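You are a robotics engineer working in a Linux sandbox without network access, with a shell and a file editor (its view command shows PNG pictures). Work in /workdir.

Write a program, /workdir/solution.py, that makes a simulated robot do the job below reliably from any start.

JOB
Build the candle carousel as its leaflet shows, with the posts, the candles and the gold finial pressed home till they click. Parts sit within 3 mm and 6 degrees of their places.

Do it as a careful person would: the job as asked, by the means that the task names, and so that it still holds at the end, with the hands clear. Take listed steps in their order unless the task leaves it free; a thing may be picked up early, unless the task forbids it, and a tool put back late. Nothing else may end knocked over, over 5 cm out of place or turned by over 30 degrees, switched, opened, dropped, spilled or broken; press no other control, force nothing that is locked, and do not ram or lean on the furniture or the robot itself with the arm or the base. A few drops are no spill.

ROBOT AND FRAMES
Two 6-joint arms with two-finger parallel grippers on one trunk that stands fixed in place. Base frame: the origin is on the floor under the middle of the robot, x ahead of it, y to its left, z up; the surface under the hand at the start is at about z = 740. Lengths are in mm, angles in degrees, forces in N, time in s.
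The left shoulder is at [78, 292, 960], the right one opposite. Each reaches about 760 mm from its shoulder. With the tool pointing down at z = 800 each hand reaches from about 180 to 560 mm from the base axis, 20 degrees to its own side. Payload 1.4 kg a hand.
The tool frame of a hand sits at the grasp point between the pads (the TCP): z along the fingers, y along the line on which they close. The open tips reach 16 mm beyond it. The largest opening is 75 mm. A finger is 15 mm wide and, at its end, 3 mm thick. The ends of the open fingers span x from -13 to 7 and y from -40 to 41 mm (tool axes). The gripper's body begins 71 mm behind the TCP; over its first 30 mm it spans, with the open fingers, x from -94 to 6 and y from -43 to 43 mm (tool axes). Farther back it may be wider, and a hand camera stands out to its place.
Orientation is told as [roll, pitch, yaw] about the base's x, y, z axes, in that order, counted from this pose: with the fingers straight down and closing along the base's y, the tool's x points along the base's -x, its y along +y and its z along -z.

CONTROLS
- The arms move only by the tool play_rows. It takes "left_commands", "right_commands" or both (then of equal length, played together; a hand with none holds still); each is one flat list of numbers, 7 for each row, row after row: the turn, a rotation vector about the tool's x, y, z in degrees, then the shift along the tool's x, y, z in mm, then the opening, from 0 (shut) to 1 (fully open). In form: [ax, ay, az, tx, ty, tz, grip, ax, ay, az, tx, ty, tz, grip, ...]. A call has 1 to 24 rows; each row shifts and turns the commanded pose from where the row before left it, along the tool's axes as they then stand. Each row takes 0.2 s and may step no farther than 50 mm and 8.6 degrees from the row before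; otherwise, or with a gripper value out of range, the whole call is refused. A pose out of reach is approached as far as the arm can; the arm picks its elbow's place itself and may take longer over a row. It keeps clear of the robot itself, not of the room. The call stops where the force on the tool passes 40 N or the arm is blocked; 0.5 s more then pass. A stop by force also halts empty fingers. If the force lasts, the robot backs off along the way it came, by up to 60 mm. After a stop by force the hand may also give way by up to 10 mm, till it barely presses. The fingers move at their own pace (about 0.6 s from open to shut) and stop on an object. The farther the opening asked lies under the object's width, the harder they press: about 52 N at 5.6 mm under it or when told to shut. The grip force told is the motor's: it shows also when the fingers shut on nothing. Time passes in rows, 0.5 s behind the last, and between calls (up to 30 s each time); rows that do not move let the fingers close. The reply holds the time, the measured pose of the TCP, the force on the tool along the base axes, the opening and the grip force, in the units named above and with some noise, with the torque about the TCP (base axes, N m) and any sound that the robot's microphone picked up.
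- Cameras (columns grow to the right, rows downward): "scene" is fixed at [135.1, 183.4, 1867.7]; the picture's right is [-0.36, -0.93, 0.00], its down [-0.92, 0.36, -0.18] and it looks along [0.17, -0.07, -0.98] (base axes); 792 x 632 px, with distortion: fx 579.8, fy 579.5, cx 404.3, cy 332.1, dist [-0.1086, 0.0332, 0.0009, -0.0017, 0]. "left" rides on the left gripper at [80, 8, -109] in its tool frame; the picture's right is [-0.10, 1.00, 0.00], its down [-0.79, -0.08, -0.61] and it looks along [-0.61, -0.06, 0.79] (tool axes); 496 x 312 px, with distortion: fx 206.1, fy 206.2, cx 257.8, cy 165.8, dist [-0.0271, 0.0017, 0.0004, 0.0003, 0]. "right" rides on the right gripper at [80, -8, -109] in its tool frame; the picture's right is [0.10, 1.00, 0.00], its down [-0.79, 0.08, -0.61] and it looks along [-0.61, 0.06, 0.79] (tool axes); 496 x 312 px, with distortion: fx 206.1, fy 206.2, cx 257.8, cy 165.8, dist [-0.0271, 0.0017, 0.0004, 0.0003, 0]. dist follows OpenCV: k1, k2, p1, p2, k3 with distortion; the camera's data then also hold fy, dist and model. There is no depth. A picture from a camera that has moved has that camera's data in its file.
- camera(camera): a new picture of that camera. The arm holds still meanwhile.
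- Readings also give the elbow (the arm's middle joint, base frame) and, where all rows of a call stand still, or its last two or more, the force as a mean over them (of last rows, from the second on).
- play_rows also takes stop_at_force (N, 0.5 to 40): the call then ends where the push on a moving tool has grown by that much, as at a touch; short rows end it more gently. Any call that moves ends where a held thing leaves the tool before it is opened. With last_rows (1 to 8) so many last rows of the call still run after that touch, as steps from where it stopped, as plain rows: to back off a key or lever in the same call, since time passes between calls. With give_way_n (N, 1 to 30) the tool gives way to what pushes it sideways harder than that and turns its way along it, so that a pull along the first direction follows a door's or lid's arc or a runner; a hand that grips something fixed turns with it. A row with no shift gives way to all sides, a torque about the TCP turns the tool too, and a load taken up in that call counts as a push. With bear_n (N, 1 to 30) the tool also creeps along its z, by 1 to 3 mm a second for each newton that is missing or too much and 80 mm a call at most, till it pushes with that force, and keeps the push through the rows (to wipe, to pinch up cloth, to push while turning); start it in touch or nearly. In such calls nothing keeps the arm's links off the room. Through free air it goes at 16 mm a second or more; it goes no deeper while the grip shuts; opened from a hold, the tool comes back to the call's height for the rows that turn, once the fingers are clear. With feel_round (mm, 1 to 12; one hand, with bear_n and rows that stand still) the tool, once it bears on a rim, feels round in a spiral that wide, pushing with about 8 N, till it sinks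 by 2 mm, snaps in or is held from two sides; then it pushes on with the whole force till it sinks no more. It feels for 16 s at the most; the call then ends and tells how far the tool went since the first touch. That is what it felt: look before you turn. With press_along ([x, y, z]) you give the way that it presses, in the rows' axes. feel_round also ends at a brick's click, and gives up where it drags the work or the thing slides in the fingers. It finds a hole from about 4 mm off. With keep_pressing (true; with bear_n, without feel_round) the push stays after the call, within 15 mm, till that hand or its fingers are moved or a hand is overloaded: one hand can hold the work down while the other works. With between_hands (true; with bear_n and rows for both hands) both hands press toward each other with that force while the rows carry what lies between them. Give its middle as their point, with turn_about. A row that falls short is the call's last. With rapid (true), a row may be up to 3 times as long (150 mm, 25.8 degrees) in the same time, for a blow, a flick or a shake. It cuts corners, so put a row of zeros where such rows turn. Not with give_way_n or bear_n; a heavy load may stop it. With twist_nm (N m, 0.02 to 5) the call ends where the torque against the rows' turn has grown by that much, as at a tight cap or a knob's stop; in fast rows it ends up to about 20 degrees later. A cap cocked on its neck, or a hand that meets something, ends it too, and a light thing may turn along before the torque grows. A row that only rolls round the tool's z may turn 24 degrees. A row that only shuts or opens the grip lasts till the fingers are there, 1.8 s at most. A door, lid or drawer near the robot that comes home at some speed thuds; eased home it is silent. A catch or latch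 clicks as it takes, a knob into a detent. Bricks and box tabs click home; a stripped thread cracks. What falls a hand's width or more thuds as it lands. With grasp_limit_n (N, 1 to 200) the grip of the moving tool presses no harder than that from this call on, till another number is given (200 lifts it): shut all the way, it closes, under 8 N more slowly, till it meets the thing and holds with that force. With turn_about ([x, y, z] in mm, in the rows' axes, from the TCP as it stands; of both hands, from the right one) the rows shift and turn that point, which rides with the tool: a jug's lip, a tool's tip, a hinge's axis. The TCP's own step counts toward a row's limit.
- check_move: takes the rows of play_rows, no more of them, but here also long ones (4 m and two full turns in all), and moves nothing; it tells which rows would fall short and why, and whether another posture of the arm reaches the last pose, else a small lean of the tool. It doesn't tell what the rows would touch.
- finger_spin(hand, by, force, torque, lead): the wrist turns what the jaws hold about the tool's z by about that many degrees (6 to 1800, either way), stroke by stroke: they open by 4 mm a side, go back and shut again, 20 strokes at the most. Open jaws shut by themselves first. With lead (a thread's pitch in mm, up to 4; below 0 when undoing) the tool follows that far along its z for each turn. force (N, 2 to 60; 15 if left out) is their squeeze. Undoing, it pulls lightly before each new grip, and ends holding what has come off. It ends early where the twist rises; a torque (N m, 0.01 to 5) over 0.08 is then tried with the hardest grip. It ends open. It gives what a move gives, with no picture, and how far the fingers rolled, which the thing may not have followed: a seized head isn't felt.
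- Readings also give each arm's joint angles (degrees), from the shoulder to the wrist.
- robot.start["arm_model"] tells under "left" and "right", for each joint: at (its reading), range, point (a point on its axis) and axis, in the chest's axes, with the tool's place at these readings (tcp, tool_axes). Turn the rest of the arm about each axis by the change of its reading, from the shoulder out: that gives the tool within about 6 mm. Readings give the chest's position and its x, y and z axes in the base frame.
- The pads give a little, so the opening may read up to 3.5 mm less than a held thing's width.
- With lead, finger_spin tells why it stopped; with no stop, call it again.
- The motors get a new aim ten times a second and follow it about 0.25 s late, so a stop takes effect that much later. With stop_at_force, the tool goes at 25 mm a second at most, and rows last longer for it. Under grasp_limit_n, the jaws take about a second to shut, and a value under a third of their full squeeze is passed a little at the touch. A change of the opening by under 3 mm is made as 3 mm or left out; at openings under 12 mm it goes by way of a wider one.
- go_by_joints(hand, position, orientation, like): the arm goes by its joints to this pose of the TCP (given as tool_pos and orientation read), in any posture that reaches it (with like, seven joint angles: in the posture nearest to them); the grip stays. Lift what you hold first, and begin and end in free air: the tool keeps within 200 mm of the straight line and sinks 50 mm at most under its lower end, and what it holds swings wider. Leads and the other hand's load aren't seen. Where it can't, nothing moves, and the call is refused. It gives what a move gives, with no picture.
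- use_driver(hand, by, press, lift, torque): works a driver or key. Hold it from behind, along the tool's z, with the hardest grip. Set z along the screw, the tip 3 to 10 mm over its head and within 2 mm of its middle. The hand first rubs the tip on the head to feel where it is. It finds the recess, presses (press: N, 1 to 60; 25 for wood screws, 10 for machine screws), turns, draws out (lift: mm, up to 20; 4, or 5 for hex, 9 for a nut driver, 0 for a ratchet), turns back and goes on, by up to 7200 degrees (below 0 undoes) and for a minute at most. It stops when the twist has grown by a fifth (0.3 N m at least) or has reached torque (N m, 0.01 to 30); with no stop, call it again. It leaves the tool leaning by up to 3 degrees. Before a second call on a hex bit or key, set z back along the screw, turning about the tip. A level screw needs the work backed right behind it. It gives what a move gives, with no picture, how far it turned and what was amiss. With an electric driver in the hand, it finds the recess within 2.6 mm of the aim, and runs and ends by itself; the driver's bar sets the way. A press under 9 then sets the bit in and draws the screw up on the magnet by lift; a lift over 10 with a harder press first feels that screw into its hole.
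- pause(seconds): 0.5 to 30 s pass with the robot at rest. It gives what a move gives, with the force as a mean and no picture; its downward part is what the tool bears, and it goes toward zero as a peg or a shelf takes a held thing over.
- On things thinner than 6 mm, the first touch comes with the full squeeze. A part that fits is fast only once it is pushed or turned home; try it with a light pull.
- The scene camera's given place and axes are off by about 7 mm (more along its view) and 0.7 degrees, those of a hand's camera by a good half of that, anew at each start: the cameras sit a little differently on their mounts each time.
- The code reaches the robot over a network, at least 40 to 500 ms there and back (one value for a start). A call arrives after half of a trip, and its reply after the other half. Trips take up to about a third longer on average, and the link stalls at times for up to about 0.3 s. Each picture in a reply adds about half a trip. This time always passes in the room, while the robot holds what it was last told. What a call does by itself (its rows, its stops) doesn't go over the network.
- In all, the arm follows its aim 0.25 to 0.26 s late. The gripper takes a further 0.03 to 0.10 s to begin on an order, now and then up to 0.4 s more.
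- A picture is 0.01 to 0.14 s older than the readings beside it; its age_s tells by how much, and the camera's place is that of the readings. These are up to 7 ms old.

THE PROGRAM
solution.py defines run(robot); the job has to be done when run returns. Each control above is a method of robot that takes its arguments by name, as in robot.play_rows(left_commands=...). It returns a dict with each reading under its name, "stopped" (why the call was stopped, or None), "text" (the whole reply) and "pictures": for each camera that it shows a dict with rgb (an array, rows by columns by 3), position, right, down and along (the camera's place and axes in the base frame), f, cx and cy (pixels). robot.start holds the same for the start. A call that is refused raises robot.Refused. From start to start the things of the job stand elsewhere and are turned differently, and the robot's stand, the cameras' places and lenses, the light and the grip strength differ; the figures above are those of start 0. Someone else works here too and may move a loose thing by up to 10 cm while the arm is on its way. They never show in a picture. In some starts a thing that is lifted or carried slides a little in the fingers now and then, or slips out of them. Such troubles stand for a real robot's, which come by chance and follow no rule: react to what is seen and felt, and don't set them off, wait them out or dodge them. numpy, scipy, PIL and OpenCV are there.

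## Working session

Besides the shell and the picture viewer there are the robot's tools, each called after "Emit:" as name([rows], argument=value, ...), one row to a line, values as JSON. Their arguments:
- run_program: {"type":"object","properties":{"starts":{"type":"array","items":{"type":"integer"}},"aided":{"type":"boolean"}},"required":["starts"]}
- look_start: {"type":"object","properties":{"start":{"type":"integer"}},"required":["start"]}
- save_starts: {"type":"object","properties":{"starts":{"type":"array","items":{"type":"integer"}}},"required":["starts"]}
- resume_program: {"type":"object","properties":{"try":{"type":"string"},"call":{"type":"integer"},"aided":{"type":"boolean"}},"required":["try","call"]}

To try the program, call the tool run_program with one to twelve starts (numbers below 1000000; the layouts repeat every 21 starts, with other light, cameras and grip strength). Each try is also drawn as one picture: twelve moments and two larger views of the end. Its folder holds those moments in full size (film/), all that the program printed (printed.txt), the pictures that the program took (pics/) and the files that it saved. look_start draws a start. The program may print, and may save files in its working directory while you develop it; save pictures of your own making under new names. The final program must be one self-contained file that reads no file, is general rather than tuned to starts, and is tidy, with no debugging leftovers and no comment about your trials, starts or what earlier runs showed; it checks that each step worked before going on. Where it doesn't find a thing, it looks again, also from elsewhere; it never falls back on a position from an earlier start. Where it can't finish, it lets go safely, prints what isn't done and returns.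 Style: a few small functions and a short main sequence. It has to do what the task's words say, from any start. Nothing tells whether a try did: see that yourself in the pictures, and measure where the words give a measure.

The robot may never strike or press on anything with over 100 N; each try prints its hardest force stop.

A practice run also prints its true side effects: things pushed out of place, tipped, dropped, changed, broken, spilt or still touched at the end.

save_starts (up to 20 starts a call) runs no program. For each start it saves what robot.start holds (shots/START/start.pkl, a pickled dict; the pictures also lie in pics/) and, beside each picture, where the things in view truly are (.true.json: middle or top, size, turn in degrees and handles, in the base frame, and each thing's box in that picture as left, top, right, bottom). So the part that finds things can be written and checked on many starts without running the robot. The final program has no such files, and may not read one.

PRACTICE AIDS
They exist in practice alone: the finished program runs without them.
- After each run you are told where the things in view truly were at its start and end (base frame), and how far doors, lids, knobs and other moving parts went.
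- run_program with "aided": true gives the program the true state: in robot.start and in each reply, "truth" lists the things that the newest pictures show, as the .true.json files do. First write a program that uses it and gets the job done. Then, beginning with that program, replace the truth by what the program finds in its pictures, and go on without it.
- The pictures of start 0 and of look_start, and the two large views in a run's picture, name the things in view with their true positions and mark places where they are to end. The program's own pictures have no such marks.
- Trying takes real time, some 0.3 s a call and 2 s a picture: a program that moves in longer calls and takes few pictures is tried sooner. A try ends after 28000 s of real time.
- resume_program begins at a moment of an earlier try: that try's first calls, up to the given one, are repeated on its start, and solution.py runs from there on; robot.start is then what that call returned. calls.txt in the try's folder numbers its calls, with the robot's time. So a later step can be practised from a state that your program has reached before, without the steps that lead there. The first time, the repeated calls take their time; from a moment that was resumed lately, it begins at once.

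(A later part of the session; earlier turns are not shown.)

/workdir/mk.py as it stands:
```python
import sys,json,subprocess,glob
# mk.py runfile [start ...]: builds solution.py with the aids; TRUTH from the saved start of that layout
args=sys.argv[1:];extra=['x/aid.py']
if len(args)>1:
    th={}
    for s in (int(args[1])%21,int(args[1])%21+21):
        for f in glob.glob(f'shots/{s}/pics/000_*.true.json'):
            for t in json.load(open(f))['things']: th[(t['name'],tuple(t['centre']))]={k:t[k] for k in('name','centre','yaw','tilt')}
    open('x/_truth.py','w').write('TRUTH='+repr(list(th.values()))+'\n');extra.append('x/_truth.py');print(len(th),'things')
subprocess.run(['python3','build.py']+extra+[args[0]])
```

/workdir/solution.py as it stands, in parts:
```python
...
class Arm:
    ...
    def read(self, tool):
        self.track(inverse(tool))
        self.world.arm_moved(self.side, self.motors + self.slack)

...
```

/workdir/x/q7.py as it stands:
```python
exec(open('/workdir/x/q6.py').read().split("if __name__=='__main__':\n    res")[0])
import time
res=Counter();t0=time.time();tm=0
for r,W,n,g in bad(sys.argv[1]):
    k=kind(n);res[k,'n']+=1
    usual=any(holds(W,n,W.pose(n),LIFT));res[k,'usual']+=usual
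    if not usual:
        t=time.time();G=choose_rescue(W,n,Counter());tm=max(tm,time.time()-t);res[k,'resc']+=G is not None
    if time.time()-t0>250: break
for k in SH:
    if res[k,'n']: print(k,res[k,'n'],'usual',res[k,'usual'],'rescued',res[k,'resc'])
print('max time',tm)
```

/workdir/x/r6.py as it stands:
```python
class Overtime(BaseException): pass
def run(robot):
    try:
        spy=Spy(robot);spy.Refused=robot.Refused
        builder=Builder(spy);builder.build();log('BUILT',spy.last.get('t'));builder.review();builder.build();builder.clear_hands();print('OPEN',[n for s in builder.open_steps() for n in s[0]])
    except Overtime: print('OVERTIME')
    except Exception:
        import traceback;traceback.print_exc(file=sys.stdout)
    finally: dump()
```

```bash
cd /workdir && cat src/c_parts.py src/g_world.py
```

```text
# ---------------------------------------------------------------- the parts and the gripper

def box(xs, ys, zs):
    return [(x, y, z) for x in xs for y in ys for z in zs]


def around(count, radius):
    return [(radius * np.cos(a), radius * np.sin(a)) for a in np.arange(count) * 2 * np.pi / count]


def blade(angle):
    corners = [(r, side * half, face) for r, half in ((11, 3.5), (69.9, 13)) for side in (-1, 1) for face in (-1, 1)]
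    return (corners @ rx(24 * DEG).T + 7.1 * UP) @ rz(angle).T, PINE


SOCKETS = [(78, 0), (-78, 0)]
CUPS = [(58, 62), (58, -62), (-58, 62), (-58, -62)]
PEGS = around(3, 33)
SLOTS = [(x, y) for x in (-60, 0, 60) for y in (-30, 30)]

SHAPES = {
    "base": Shape(
        [(0, 0, [(102.6, 0.4, WALNUT), (106.4, 6.4, WALNUT), (106.6, 7.5, WALNUT), (104.2, 14.5, WALNUT),
                 (100.5, 20, WALNUT), (11.9, 20, PLAIN), (11.9, 24.6, BRASS), (2.5, 24.6, PLAIN), (2.5, 52, PLAIN),
                 (0, 57, PLAIN)])]
        + [(x, y, [(13.9, 20, PINE), (13.9, 33.1, PINE), (9.3, 33.1, PLAIN), (9.3, 20, PLAIN)]) for x, y in SOCKETS]
        + [(x, y, [(10.75, 20, PLAIN), (10.75, 30.9, BRASS), (7.3, 30.9, PLAIN), (7.3, 20, PLAIN)]) for x, y in CUPS]),
    "turntable": Shape(
        [(0, 0, [(0, 0, PLAIN), (53, 0, PLAIN), (53, 2.1, RED), (53, 7.5, PINE), (8.8, 7.5, PINE), (8.8, 74.3, PINE),
                 (5.95, 74.3, PINE), (5.95, 144.7, PINE), (3.45, 144.7, BRASS), (3.45, 177, BRASS), (1.8, 178.6, BRASS),
                 (0, 178.6, PLAIN)])]
        + [(x, y, [(2.8, 7.5, PINE), (2.8, 17, PLAIN), (0, 17.2, PLAIN)]) for x, y in PEGS]),
    "toadstool": Shape([(0, 0, [(0, 0.2, PLAIN), (9, 0.2, PALE), (9, 25.85, RED), (15, 25.85, RED), (15, 35.5, RED),
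                                (11, 42.5, RED), (6.1, 44.4, RED), (0, 46.1, PLAIN)])]),
    "tree": Shape([(0, 0, [(0, 0, PLAIN), (11.75, 0, WALNUT), (11.75, 13.8, GREEN), (15.25, 13.8, GREEN),
                           (15.25, 23.7, GREEN), (8.9, 30.8, GREEN), (12.9, 30.8, GREEN), (12.9, 39.9, GREEN),
                           (5.8, 46.75, GREEN), (8.95, 46.75, GREEN), (1.2, 61.5, GREEN), (0, 61.5, PLAIN)])]),
    "post": Shape([(0, 0, [(0, 0, PLAIN), (8.95, 0, PINE), (8.95, 29.85, PINE), (6.55, 35.8, PINE), (8.95, 41.75, PINE),
                           (6.55, 47.8, PINE), (8.95, 53.75, PINE), (8.95, 109.7, GREEN), (8.95, 115.8, PINE),
                           (8.95, 129.85, PINE), (3.9, 129.85, PINE), (3.9, 145, PINE), (3, 146, PINE),
                           (0, 146, PLAIN)])]),
    "candle": Shape([(0, 0, [(0, 0.8, RED), (6.95, 0.8, RED), (6.95, 63.8, RED), (1.15, 71.3, PLAIN),
                             (0, 71.3, PLAIN)])]),
    "bridge": Shape([(x, 0, [(r, 13.6, HOLE), (0, 13.6, PLAIN)]) for x, r in ((-78, 5), (0, 7.45), (78, 5))],
                    [(box((-95.85, 95.85), (-13.95, 13.95), (0, 13.5)), GREEN)]),
    "fan": Shape([(0, 0, [(0, 0.2, RED), (14.7, 0.2, RED), (14.7, 23.7, RED), (3.6, 23.7, PLAIN), (3.6, 5, PLAIN)])],
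                 [blade(k * np.pi / 4) for k in range(8)]),
    "finial": Shape([(0, 0, [(0, 10, PLAIN), (3.7, 10, PLAIN), (3.7, -0.2, BRASS), (9.3, -0.2, BRASS),
                             (9.3, 9.8, BRASS), (10.5, 13, BRASS), (10.95, 17, BRASS), (10.65, 20.5, BRASS),
                             (6.75, 24.4, BRASS), (2.9, 27.8, BRASS), (0.9, 33.7, BRASS), (0, 33.7, PLAIN)])]),
    "block": Shape(hulls=[(box((-85, 85), (-52.1, 52.1), (0, 22.4)), PINE)]),
}


@lru_cache(50)
def rod_shape(length, radius):
    return Shape([(0, 0, [(r * radius, z, PLAIN) for r, z in
                          ((0, -radius), (0.7, -0.7 * radius), (1, 0), (1, length), (0.7, length + 0.7 * radius),
                           (0, length + radius))])])


def rod(a, b, radius):
    """The shape and the pose of a rounded rod from point a to point b."""
    return rod_shape(round(np.linalg.norm(b - a)) + 1, radius), pose(a, swing(UP, unit(b - a + 1e-6)))


@lru_cache(200)
def hand_shape(side, opening):
    """The gripper, in the tool's frame."""
    sign = 1 if side == "left" else -1
    tip = [(5.5, 0, 15), (5.5, 3, 15), (-4, 0, 14), (-4, 2, 14)]
    knee = [(5.5, 0, -14), (5.5, 6.8, -14), (-25, 0, -14), (-25, 2, -14)]
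    shin = [(5.5, 0, -50), (5.5, 22.3, -50), (-51, 0, -50), (-51, 8, -50)]
    root = [(5.5, 0, -63), (5.5, 24, -54), (5.5, 25, -63), (-60, 0, -63), (-60, 10, -63)]
    hulls = [(np.array(corners) * [1, way, 1] + [0, way * opening / 2, 0], paint) for way in (-1, 1)
             for corners, paint in ((tip + knee, BLACK), (knee + shin, BLACK), (shin + root, PLAIN),
                                    (box((-94, 5.5), (0, 25), (-71, -63)), PLAIN))]
    hulls.append((box((-94, 5.5), (sign * (opening / 2 - 35), sign * opening / 2), (-76, -64)), PLAIN))
    hulls.append((box((-94, 6), (-43, 43), (-101, -74)), PLAIN))
    hulls.append((box((-75, -13), (-31, 31), (-190, -101)), PLAIN))
    return Shape(hulls=hulls)


# ---------------------------------------------------------------- what is known of the world

def doubts(shift, tilt=0.0, spin=0.0):
    """Standard deviations of a nudge: shift in mm (one or three), tilt and spin in degrees."""
    return np.r_[np.ones(3) * shift, np.array([tilt, tilt, spin]) * DEG]


# The shares of its outline at which a thing counts as found, and as glimpsed.
FOUND, GLIMPSED = 0.45, 0.3
SCENE_DOUBT = doubts(8, 0.7, 0.7)
PLAY = np.array([0.08, 0.06, 0.07, 0.08, 0.06, 0.1]) * DEG


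def kind(name):
    return name.split()[0]


class World:
    """A Kalman filter over the poses of parts and cameras and the errors of the arms.

    Every frame has a parent, an anchor pose in it and a nudge to that pose, which is part of the state."""

    def __init__(self, start):
        self.state, self.covariance = np.zeros(0), np.zeros((0, 0))
        self.rows, self.parent, self.anchor = {}, {}, {}
        self.joints, self.hands, self.stated_mount, self.handled = {}, {}, {}, set()
        self.tints = {camera: [] for camera in start["pictures"]}
        for camera, data in start["pictures"].items():
            Picture(data, self.tints[camera])
        self.put("scene camera", None, stated_pose(start["pictures"]["scene"]), SCENE_DOUBT)
        for side in SIDES:
            model = start["arm_model"][side]
            tool = pose(model["tcp"] + 960 * UP, turn(turn_of(np.array(model["tool_axes"]).T @ DOWNWARD)) @ DOWNWARD)
            self.stated_mount[side] = inv(tool) @ stated_pose(start["pictures"][side])
            self.put(side + " shoulder", None, pose(SHOULDERS[side] - 8 * UP, ry(-0.8 * DEG)), doubts([18, 12, 6], 0.5))
            self.reset(side + " offsets", np.array([1, 1, 1, 4, 3.5, 3.5]) * DEG)
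            self.reset(side + " sag", np.array([0, 0.5, 0.5, 0.8, 0, 0]) * DEG)
            self.reset(side + " play", PLAY)
            self.put(side, side + " shoulder", np.eye(4), doubts(1.5, 0.2, 0.2))
            self.put(side + " camera", side, self.stated_mount[side], doubts(3.5, 0.4, 0.4))
            self.joints[side] = inverse(tool_reading(start, side))
            self.hands[side] = hand_shape(side, start[side + "_opening"])

    def reset(self, name, deviations):
        if name not in self.rows:
            self.rows[name] = np.arange(6) + len(self.state)
            self.state, self.covariance = np.pad(self.state, (0, 6)), np.pad(self.covariance, (0, 6))
        rows = self.rows[name]
        self.state[rows] = self.covariance[rows] = self.covariance[:, rows] = 0
        self.covariance[rows, rows] = deviations ** 2

    def loosen(self, name, deviations, pivot=np.zeros(3), axes=np.eye(3)):
        """Doubts a pose more, along some axes; the thing is taken to turn about the pivot, given from its origin."""
        spread = np.kron(np.eye(2), axes) * deviations
        spread[:3, 3:] = np.cross(pivot, spread[3:, 3:].T).T
        self.covariance[np.ix_(self.rows[name], self.rows[name])] += spread @ spread.T

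    def put(self, name, parent, local, deviations):
        self.parent[name], self.anchor[name] = parent, local
        self.reset(name, deviations)

    def arm_moved(self, side, joints):
        """Takes new joint angles; the farther the arm went, the less is known of the play in its joints."""
        kept = np.exp(-np.abs(joints - self.joints[side]).max() / (6 * DEG))
        rows = self.rows[side + " play"]
        self.state[rows] *= kept
        self.covariance[rows] *= kept
        self.covariance[:, rows] *= kept
        self.loosen(side + " play", PLAY * np.sqrt(1 - kept ** 2))
        self.joints[side] = joints

    def bend(self, side, q, state):
        part = [state[self.rows[side + name]] for name in (" offsets", " play", " sag")]
        return part[0] + part[1] + part[2] * leverage(q)

    def pose(self, name, state=None):
        if name is None:
            return np.eye(4)
        state = self.state if state is None else state
        local = nudged(self.anchor[name], state[self.rows[name]])
        if name in SIDES:
            local = forward(self.joints[name] + self.bend(name, self.joints[name], state)) @ local
        return self.pose(self.parent[name], state) @ local

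    def relative(self, frame, name, state=None):
        return inv(self.pose(frame, state)) @ self.pose(name, state)

    def solve(self, side, T):
        """Joint readings at which the tool truly has pose T."""
        flange = inv(self.pose(side + " shoulder")) @ T @ inv(nudged(self.anchor[side], self.state[self.rows[side]]))
        q = inverse(flange)
        return q - self.bend(side, q, self.state)

    def tool_at(self, side, q):
        """The tool's true pose at these joint readings."""
        return self.pose(side + " shoulder") @ forward(q + self.bend(side, q, self.state)) \
            @ nudged(self.anchor[side], self.state[self.rows[side]])

    def chain(self, name):
        if name is None:
            return []
        errors = [name + part for part in (" offsets", " play", " sag")] if name in SIDES else []
        return [name] + errors + self.chain(self.parent[name])

    def sensitivity(self, frame, name, state, about):
        """The nudge from the pose `about` to the pose of name in frame, and its derivative by the state."""
        now = gap(about, self.relative(frame, name, state))
        slope = np.zeros((6, len(state)))
        for block in set(self.chain(frame)) ^ set(self.chain(name)):
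            for row in self.rows[block]:
                if self.covariance[row, row] > 0:
                    moved = state.copy()
                    moved[row] += 1e-4
                    slope[:, row] = (gap(about, self.relative(frame, name, moved)) - now) * 1e4
        return now, slope

    def spread(self, frame, name):
        slope = self.sensitivity(frame, name, self.state, self.relative(frame, name))[1]
        return slope @ self.covariance @ slope.T

    def learn(self, frame, name, measured, information, pull):
        """Takes in a measurement of the pose of name in frame."""
        state = self.state
        for _ in range(3):
            off, slope = self.sensitivity(frame, name, state, measured)
            shared = self.covariance @ slope.T
            gain = shared @ np.linalg.inv(np.eye(6) + information @ slope @ shared)
            before, state = state, self.state + gain @ (pull - information @ (off + slope @ (self.state - state)))
            if np.abs(slope[3:] @ (state - before)).max() < 0.3 * DEG:
                break
        self.state = state
        self.covariance -= gain @ information @ shared.T
        self.covariance = (self.covariance + self.covariance.T) / 2

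    def things(self):
        return [name for name in self.parent if kind(name) in SHAPES]

    def shape(self, name):
        return self.hands[name] if name in SIDES else SHAPES[kind(name)]

    def children(self, parent):
        return [name for name in self.things() if self.parent[name] == parent]

    def occupied(self, parent, place):
        return any(np.linalg.norm(self.anchor[name][:3, 3] - place) < 8 for name in self.children(parent))

    def forget(self, name):
        for child in self.children(name):
            self.forget(child)
        del self.parent[name]

    def bodies(self, camera, *but):
        """The shapes of the arms and of all things but some, with their poses in a camera."""
        eye = inv(self.pose(camera))
        bodies = [(self.shape(name), self.pose(name)) for name in self.things() + list(SIDES) if name not in but]
        for side in SIDES if camera == "scene camera" else ():
            capsules = links(self.joints[side], self.pose(side), side)
            bodies += [rod(*capsule) for capsule in (*capsules, (capsules[2][1], SHOULDERS[side], 48))]
        return [(shape, eye @ T) for shape, T in bodies]

    def riders(self, name):
        return [other for other in self.things() if name in self.chain(other)[1:]]

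    def fit(self, picture, camera, name):
        """Fits a thing's outline to a picture, near where it is believed to be."""
        return fit_outline(picture, self.shape(name), self.relative(camera, name), self.spread(camera, name),
                           self.bodies(camera, name), self.pose(camera)[2, :3])

    def allow_slip(self, name):
        """Doubts a thing's pose by as much as it may have slid since it was last seen."""
        parent = self.parent[name]
        if parent in SIDES:
            up, across = unit(self.pose(parent)[2, :3] * [1, 0, 1]), np.array([0, 1, 0])
            self.loosen(name, np.r_[1.2, 0.3, 4, np.array([1, 6, 1]) * DEG],
                        -self.anchor[name][:3, 3], np.c_[np.cross(across, up), across, up])
        elif parent is None:
            self.loosen(name, doubts([3, 3, 0], 0, 3))
        elif name in ("turntable", "fan"):
            self.loosen(name, doubts(0.15, 0.8, 3))

    def follow_slide(self, picture, camera, name):
        """Follows a long part that has slid far down through the fingers, which its straight sides would hide."""
        anchor, firm, scores = self.anchor[name], self.covariance.copy(), {}
        self.allow_slip(name)
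        for slide in range(0, 49, 12):
            self.anchor[name] = anchor @ pose(-slide * UP)
            fit = self.fit(picture, camera, name)
            scores[slide] = (fit[3] if fit else 0) - 0.08 * bool(slide)
        slide = max(scores, key=lambda slide: scores[slide] * (slide == 0 or scores[slide] > FOUND))
        if slide: log('   SLID', name, slide, scores)  #D
        self.anchor[name] = anchor @ pose(-slide * UP)
        if not slide:
            self.covariance = firm

    def observe(self, picture, camera, name):
        """Learns from a thing in a picture. Gives the share of its outline that was found, None if out of view.

        The thing is taken to have slid only if the picture clearly says so."""
        firm, spread = self.covariance.copy(), self.spread(camera, name)
        unmoved = self.parent[name] in SIDES and self.fit(picture, camera, name)
        self.allow_slip(name)
        fit = self.fit(picture, camera, name)
        if unmoved and (not fit or fit[3] < unmoved[3] + 0.06):
            fit, self.covariance = unmoved, firm
        if fit and fit[3] >= FOUND:
            off = gap(fit[0], self.relative(camera, name))
            if evidence(off, self.spread(camera, name), *fit[1:3]) < evidence(off, spread, *fit[1:3]) + 2.5:
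                self.covariance = firm
            self.learn(camera, name, *fit[:3])
        else:
            self.covariance = firm
        return fit and fit[3]


def evidence(off, spread, information, pull):
    """How well a measurement agrees with a belief that lies off from it by so much, as a logarithm."""
    blend, slope = np.eye(6) + spread @ information, pull - information @ off
    return (pull + slope) @ off / 2 + (slope @ np.linalg.solve(blend, spread @ slope) - np.linalg.slogdet(blend)[1]) / 2
```

```bash
cd /workdir && rm -rf src_030 && cp -r src src_030 && python3 mk.py x/r6.py && python3 -c "import ast;ast.parse(open('solution.py').read())" && grep -n "faint" src/*.py | head
```

```text
src/d_vision.py:114:        self.faint = (edge_on[0] | edge_on[1] & (beyond == paint))[keep]
src/e_fit.py:59:    telling = 1 - 0.8 * np.maximum(outline.contrast(picture, outline.pixels[:, None], 2.0)[1][:, 0], outline.faint)
```

```bash
cd /workdir && cat src/d_vision.py src/e_fit.py
```

```text
# ---------------------------------------------------------------- pictures

def ramp(x, low, high):
    return np.clip((x - low) / (high - low), 0, 1)


def stated_pose(data):
    left, _, right = np.linalg.svd(np.array([data["right"], data["down"], data["along"]]).T)
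    return pose(data["position"], left @ right)


class Picture:
    """A picture, balanced on the grey table, with a map for each paint of how well the pixels match it.

    tints holds the table's colour in this camera's earlier pictures."""

    def __init__(self, data, tints):
        self.focal = np.array([data["f"], data.get("fy", data["f"])])
        self.centre = np.array([data["cx"], data["cy"]]) - 0.5
        self.lens = np.array(data.get("dist", np.zeros(5)), float)
        self.stated = stated_pose(data)
        self.size = np.array(data["rgb"].shape[1::-1])
        rgb = data["rgb"].astype(np.float32)
        grey = self.table_grey(rgb)
        tints.append(grey / grey[1])
        self.rgb = rgb / np.float32(grey[1] * np.median(tints, axis=0))
        self.light = self.rgb ** 2
        hue, sat, val = cv2.split(cv2.cvtColor(self.rgb, cv2.COLOR_RGB2HSV))
        hue = (hue + 60) % 360 - 60
        yellow = ramp(hue, 27, 32) * ramp(hue, 68, 55) * ramp(val, 0.05, 0.16)
        self.paints = np.array([
            ramp(hue, -22, -12) * ramp(hue, 20, 12) * ramp(sat, 0.3, 0.55) * ramp(val, 0.05, 0.18),
            ramp(hue, 60, 90) * ramp(hue, 175, 155) * ramp(sat, 0.12, 0.28) * ramp(val * sat, 0.02, 0.06),
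            ramp(hue, 10, 18) * ramp(hue, 35, 30) * ramp(sat, 0.2, 0.42) * ramp(val, 1.15, 0.95) * ramp(val, 0.04, 0.1),
            yellow * ramp(sat + 0.25 * np.minimum(val, 1), 0.35, 0.5) * ramp(sat + 0.4 * val, 1.2, 1.05),
            yellow * ramp(sat + 0.4 * val, 0.7, 0.98),
            ramp(val, 0.5, 0.25) * ramp(val * sat, 0.16, 0.07),
            ramp(val, 1.0, 0.0),
            ramp(sat, 0.3, 0.15) * ramp(val, 0.3, 0.55),
        ], np.float32)
        self.dark = ramp(val, 0.45, 0.18)

    def table_grey(self, rgb):
        spots = np.mgrid[200:660:10, -500:600:10, TABLE:TABLE + 1].reshape(3, -1).T
        spots = carry(inv(self.stated), spots)
        pixels = self.project(spots[spots[:, 2] > 30])
        pixels = pixels[self.inside(pixels)].astype(int)
        for colours in (rgb[pixels[:, 1], pixels[:, 0]], rgb.reshape(-1, 3)[::7]):
            grey = colours[(colours.max(1) > 85) & (np.ptp(colours, axis=1) < 0.24 * colours.max(1))]
            if len(grey) > 60:
                return np.median(grey, axis=0)
        return np.float32([170, 170, 170])

    def project(self, points):
        """Pixels of points that are given in the camera's frame."""
        x, y = (points[:, :2] / np.maximum(points[:, 2:], 1)).T
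        k1, k2, p1, p2, _ = self.lens
        r = np.minimum(x * x + y * y, 4)
        scale = 1 + k1 * r + k2 * r * r
        return np.c_[x * scale + 2 * p1 * x * y + p2 * (r + 2 * x * x),
                     y * scale + 2 * p2 * x * y + p1 * (r + 2 * y * y)] * self.focal + self.centre

    def rays(self, pixels):
        flat = (np.array(pixels, float).reshape(-1, 1, 2) - self.centre) / self.focal
        flat = cv2.undistortPoints(flat, np.eye(3), self.lens).reshape(-1, 2)
        return unit(np.c_[flat, np.ones(len(flat))])

    def inside(self, pixels, margin=1):
        return ((pixels >= margin) & (pixels <= self.size - 1 - margin)).all(-1)


def look_up(image, pixels, how=cv2.INTER_LINEAR):
    pixels = pixels.astype(np.float32)
    return cv2.remap(image, pixels[..., 0], pixels[..., 1], how, borderMode=cv2.BORDER_REPLICATE)


def first_hit(bodies, rays):
    """Distance, paint and normal of what rays from the camera meet among (shape, pose in the camera)."""
    far, paint, normal = np.full(len(rays), np.inf), np.full(len(rays), -1), np.zeros((len(rays), 3))
    for shape, T in bodies:
        middle = carry(T, shape.middle)
        near = np.flatnonzero(middle @ middle - np.maximum(rays @ middle, 0) ** 2 < shape.radius ** 2)
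        if len(near):
            t, p, n = shape.cast(inv(T)[:3, 3], rays[near] @ T[:3, :3])
            hit = t < far[near]
            far[near[hit]], paint[near[hit]], normal[near[hit]] = t[hit], p[hit], n[hit] @ T[:3, :3].T
    return far, paint, normal


class Outline:
    """The edges that a shape at pose T in the camera should show among the other bodies."""

    def __init__(self, picture, shape, T, others=(), up=None, spacing=2.5):
        step = spacing * np.linalg.norm(carry(T, shape.middle)) / picture.focal[0]
        points, tangents, inward = shape.borders(inv(T)[:3, 3], step)
        seen = carry(T, points)
        keep = picture.inside(picture.project(seen), 3) & (seen[:, 2] > 15)
        points, seen = points[keep], seen[keep]
        tangents, inward = tangents[keep] @ T[:3, :3].T, inward[keep] @ T[:3, :3].T
        rays, distance = unit(seen), np.linalg.norm(seen, axis=1)
        out = unit(np.cross(rays, tangents))
        out *= -np.sign((out * inward).sum(1, keepdims=True)) / picture.focal[0]
        far, paint, normal = first_hit([(shape, T)], unit(rays - 0.1 * out))
        _, beyond, beyond_normal = first_hit([(shape, T), *others], unit(rays + 0.1 * out))
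        shade = (beyond_normal - normal) @ (T[:3, 2] if up is None else up)
        mirrored = (paint == BRASS) & (beyond == RED)
        keep = (abs(far - distance) < 3) & (paint != PLAIN) & ((beyond != paint) | (shade > 0.7)) & ~mirrored
        for side in (-1.5, 2.5):
            keep &= first_hit(others, unit(rays + side * out))[0] > distance - 1
        edge_on = [(abs(n @ T[:3, 2]) > 0.99) & (abs((n * rays).sum(1)) < 0.15) for n in (normal, beyond_normal)]
        self.points, self.shaded = points[keep], (beyond == paint)[keep]
        self.faint = (edge_on[0] | edge_on[1] & (beyond == paint))[keep]
        self.paint = np.where(self.shaded, HOLE, paint[keep])
        self.pixels, self.dim = picture.project(seen[keep]), 0.7 * (np.linalg.norm(carry(T, shape.middle)) < 230)
        along = unit(picture.project((seen + 0.1 * tangents)[keep]) - self.pixels)
        across = np.c_[along[:, 1], -along[:, 0]]
        self.normals = across * np.sign((across * (picture.project((seen + distance[:, None] * out)[keep])
                                                   - self.pixels)).sum(1, keepdims=True))

    def contrast(self, picture, pixels, reach):
        """How much better the picture matches each edge's paint just inside these pixels than outside;
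        and how well it matches on both sides."""
        step, both = np.zeros((2, *pixels.shape[:2]), np.float32)
        for paint in np.unique(self.paint):
            ours = self.paint == paint
            sides = [pixels[ours] + way * reach * self.normals[ours, None] for way in (-1, 1)]
            image = -2.7 * picture.rgb[..., 1] if paint == HOLE else picture.paints[paint]
            inner, outer = (look_up(image, side) for side in sides)
            step[ours], both[ours] = inner - outer, np.clip(np.minimum(inner, outer), 0, 1)
            if paint in (RED, GREEN, PINE, BRASS):
                deeper = sides[0] - 0.6 * self.normals[ours, None]
                shadow = look_up(picture.dark, deeper) - np.maximum(outer, look_up(picture.dark, sides[1]))
                step[ours] += self.dim * np.maximum(shadow, 0)
        return np.clip(1.5 * step, -1, 1), both

    def candidates(self, picture, reach, count=4):
        """For each edge point the likeliest edges along its normal: offsets in pixels, and qualities."""
        offsets = np.arange(-reach - 1.5, reach + 1.6, 0.25)
        lines = self.pixels[:, None] + offsets[:, None] * self.normals[:, None]
        aside = np.c_[self.normals[:, 1], -self.normals[:, 0]][:, None]
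        colours = sum(look_up(picture.light, lines + k * aside, cv2.INTER_CUBIC) for k in (-0.7, 0, 0.7)) / 3
        slope = 4 * np.linalg.norm(gaussian_filter1d(colours, 1.5, axis=1, order=1), axis=2)
        before, here, after = slope[:, :-2], slope[:, 1:-1], slope[:, 2:]
        level = np.sqrt(np.maximum(colours[:, 1:-1].max(2), 1e-3))
        step, both = self.contrast(picture, lines[:, 1:-1], 1.3)
        quality = ((here > before) & (here >= after)) * ramp(here / (level * (0.5 + 1.5 * level)), 0.035, 0.15) \
            * np.maximum(step, 0.3 * both)
        exact = offsets[1:-1] + 0.125 * (before - after) / np.minimum(before - 2 * here + after, -1e-9)
        best = np.argsort(-quality, axis=1)[:, :count]
        quality = np.take_along_axis(quality, best, 1)
        return np.where(quality > 0, np.take_along_axis(exact, best, 1), 0), quality

    def rates(self, picture, T):
        """Pixels that each edge point moves along its normal per unit of nudge to T."""
        arms = self.points @ T[:3, :3].T
        seen = arms + T[:3, 3]
        shift = np.array([((picture.project(seen + 0.1 * axis) - picture.project(seen)) * self.normals).sum(1) * 10
                          for axis in np.eye(3)]).T
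        return np.c_[shift, np.cross(arms, shift)]


# ---------------------------------------------------------------- fitting a shape to a picture

# An edge's scatter and the bias of a whole outline, in pixels; and how many edge points count as independent.
EDGE_NOISE, EDGE_BIAS, EDGE_COUNT = 0.45, 0.2, 60


def slide_to_match(picture, outline, T, spread):
    """T, changed within its spread so that the whole outline matches the picture best; and how well it does."""
    arm = outline.points.mean(0) @ T[:3, :3].T
    here = picture.project((T[:3, 3] + arm)[None])[0]
    moves = np.array([picture.project((T[:3, 3] + arm + v[:3] + np.cross(v[3:], arm))[None])[0] - here
                      for v in np.eye(6) * 1e-3]).T * 1e3
    in_picture = moves @ spread @ moves.T + np.eye(2) * 0.5
    reach = np.minimum(3.5 * np.sqrt(np.diag(in_picture)), 70).astype(int)
    stride = 1 if reach.prod() < 400 else 2
    shifts = np.mgrid[-reach[0]:reach[0] + 1:stride, -reach[1]:reach[1] + 1:stride].reshape(2, -1).T
    cost = (shifts @ np.linalg.inv(in_picture) * shifts).sum(1)
    shifts, cost = shifts[cost < 14], cost[cost < 14]
    match = outline.contrast(picture, outline.pixels[:, None] + shifts, 2.0)[0].mean(0)
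    best = shifts[np.argmax(match - 0.008 * cost)]
    return nudged(T, spread @ moves.T @ np.linalg.solve(in_picture, best) * (reach.max() > 3)), match.max()


def fit_outline(picture, shape, expected, spread, others=(), up=None):
    """Fits a shape that is expected at a pose in the camera, with this covariance, to the picture's edges.

    Gives None if too little is in view; else the pose, the edges' information matrix and gradient at that
    pose, and the share of the expected edges that was found."""
    outline = Outline(picture, shape, expected, others, up, 4.0)
    if len(outline.points) < 8:
        return None
    T = slide_to_match(picture, outline, expected, spread)[0]
    prior = np.linalg.inv(spread + np.diag([1e-3] * 3 + [1e-7] * 3))
    rates = outline.rates(picture, expected)
    doubt = np.sqrt(np.percentile((rates @ spread * rates).sum(1), 80))
    for reach, widths in ((9, (4, 3, 2.2)), (5, (2.2, 1.6, 1.2)), (3, (1.2, 0.9, 0.7)), (2, (0.6, 0.5, 0.45))):
        if widths[0] > max(2 * doubt, 1.3):
            continue
        outline = Outline(picture, shape, T, others, up)
        if len(outline.points) < 12:
            return None
        offsets, quality = outline.candidates(picture, reach)
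        rates = np.c_[outline.rates(picture, T), ~outline.shaded]
        off, step = np.r_[gap(expected, T), 0], np.zeros(7)
        stiffness = np.diag([0.0] * 6 + [1 / EDGE_BIAS ** 2])
        stiffness[:6, :6] = prior
        for width in np.repeat(widths, 2):
            belief = quality * np.exp(-0.5 * ((offsets - (rates @ step)[:, None]) / width) ** 2)
            belief /= belief.sum(1, keepdims=True) + 0.25
            weight = 1 / (max(width, EDGE_NOISE) ** 2 * (1 + belief.sum() / EDGE_COUNT))
            information = weight * (rates.T * belief.sum(1)) @ rates
            pull = weight * rates.T @ (belief * offsets).sum(1)
            step = np.linalg.solve(information + stiffness, pull - stiffness @ off)
        T = nudged(T, step[:6])
    pull -= information[:, :6] @ step[:6]
    share = information[:6, 6] / (information[6, 6] + stiffness[6, 6])
    telling = 1 - 0.8 * np.maximum(outline.contrast(picture, outline.pixels[:, None], 2.0)[1][:, 0], outline.faint)
    found = (belief.sum(1) > 0.4) @ telling / telling.sum()
    return T, information[:6, :6] - np.outer(share, information[6, :6]), pull[:6] - share * pull[6], found
```

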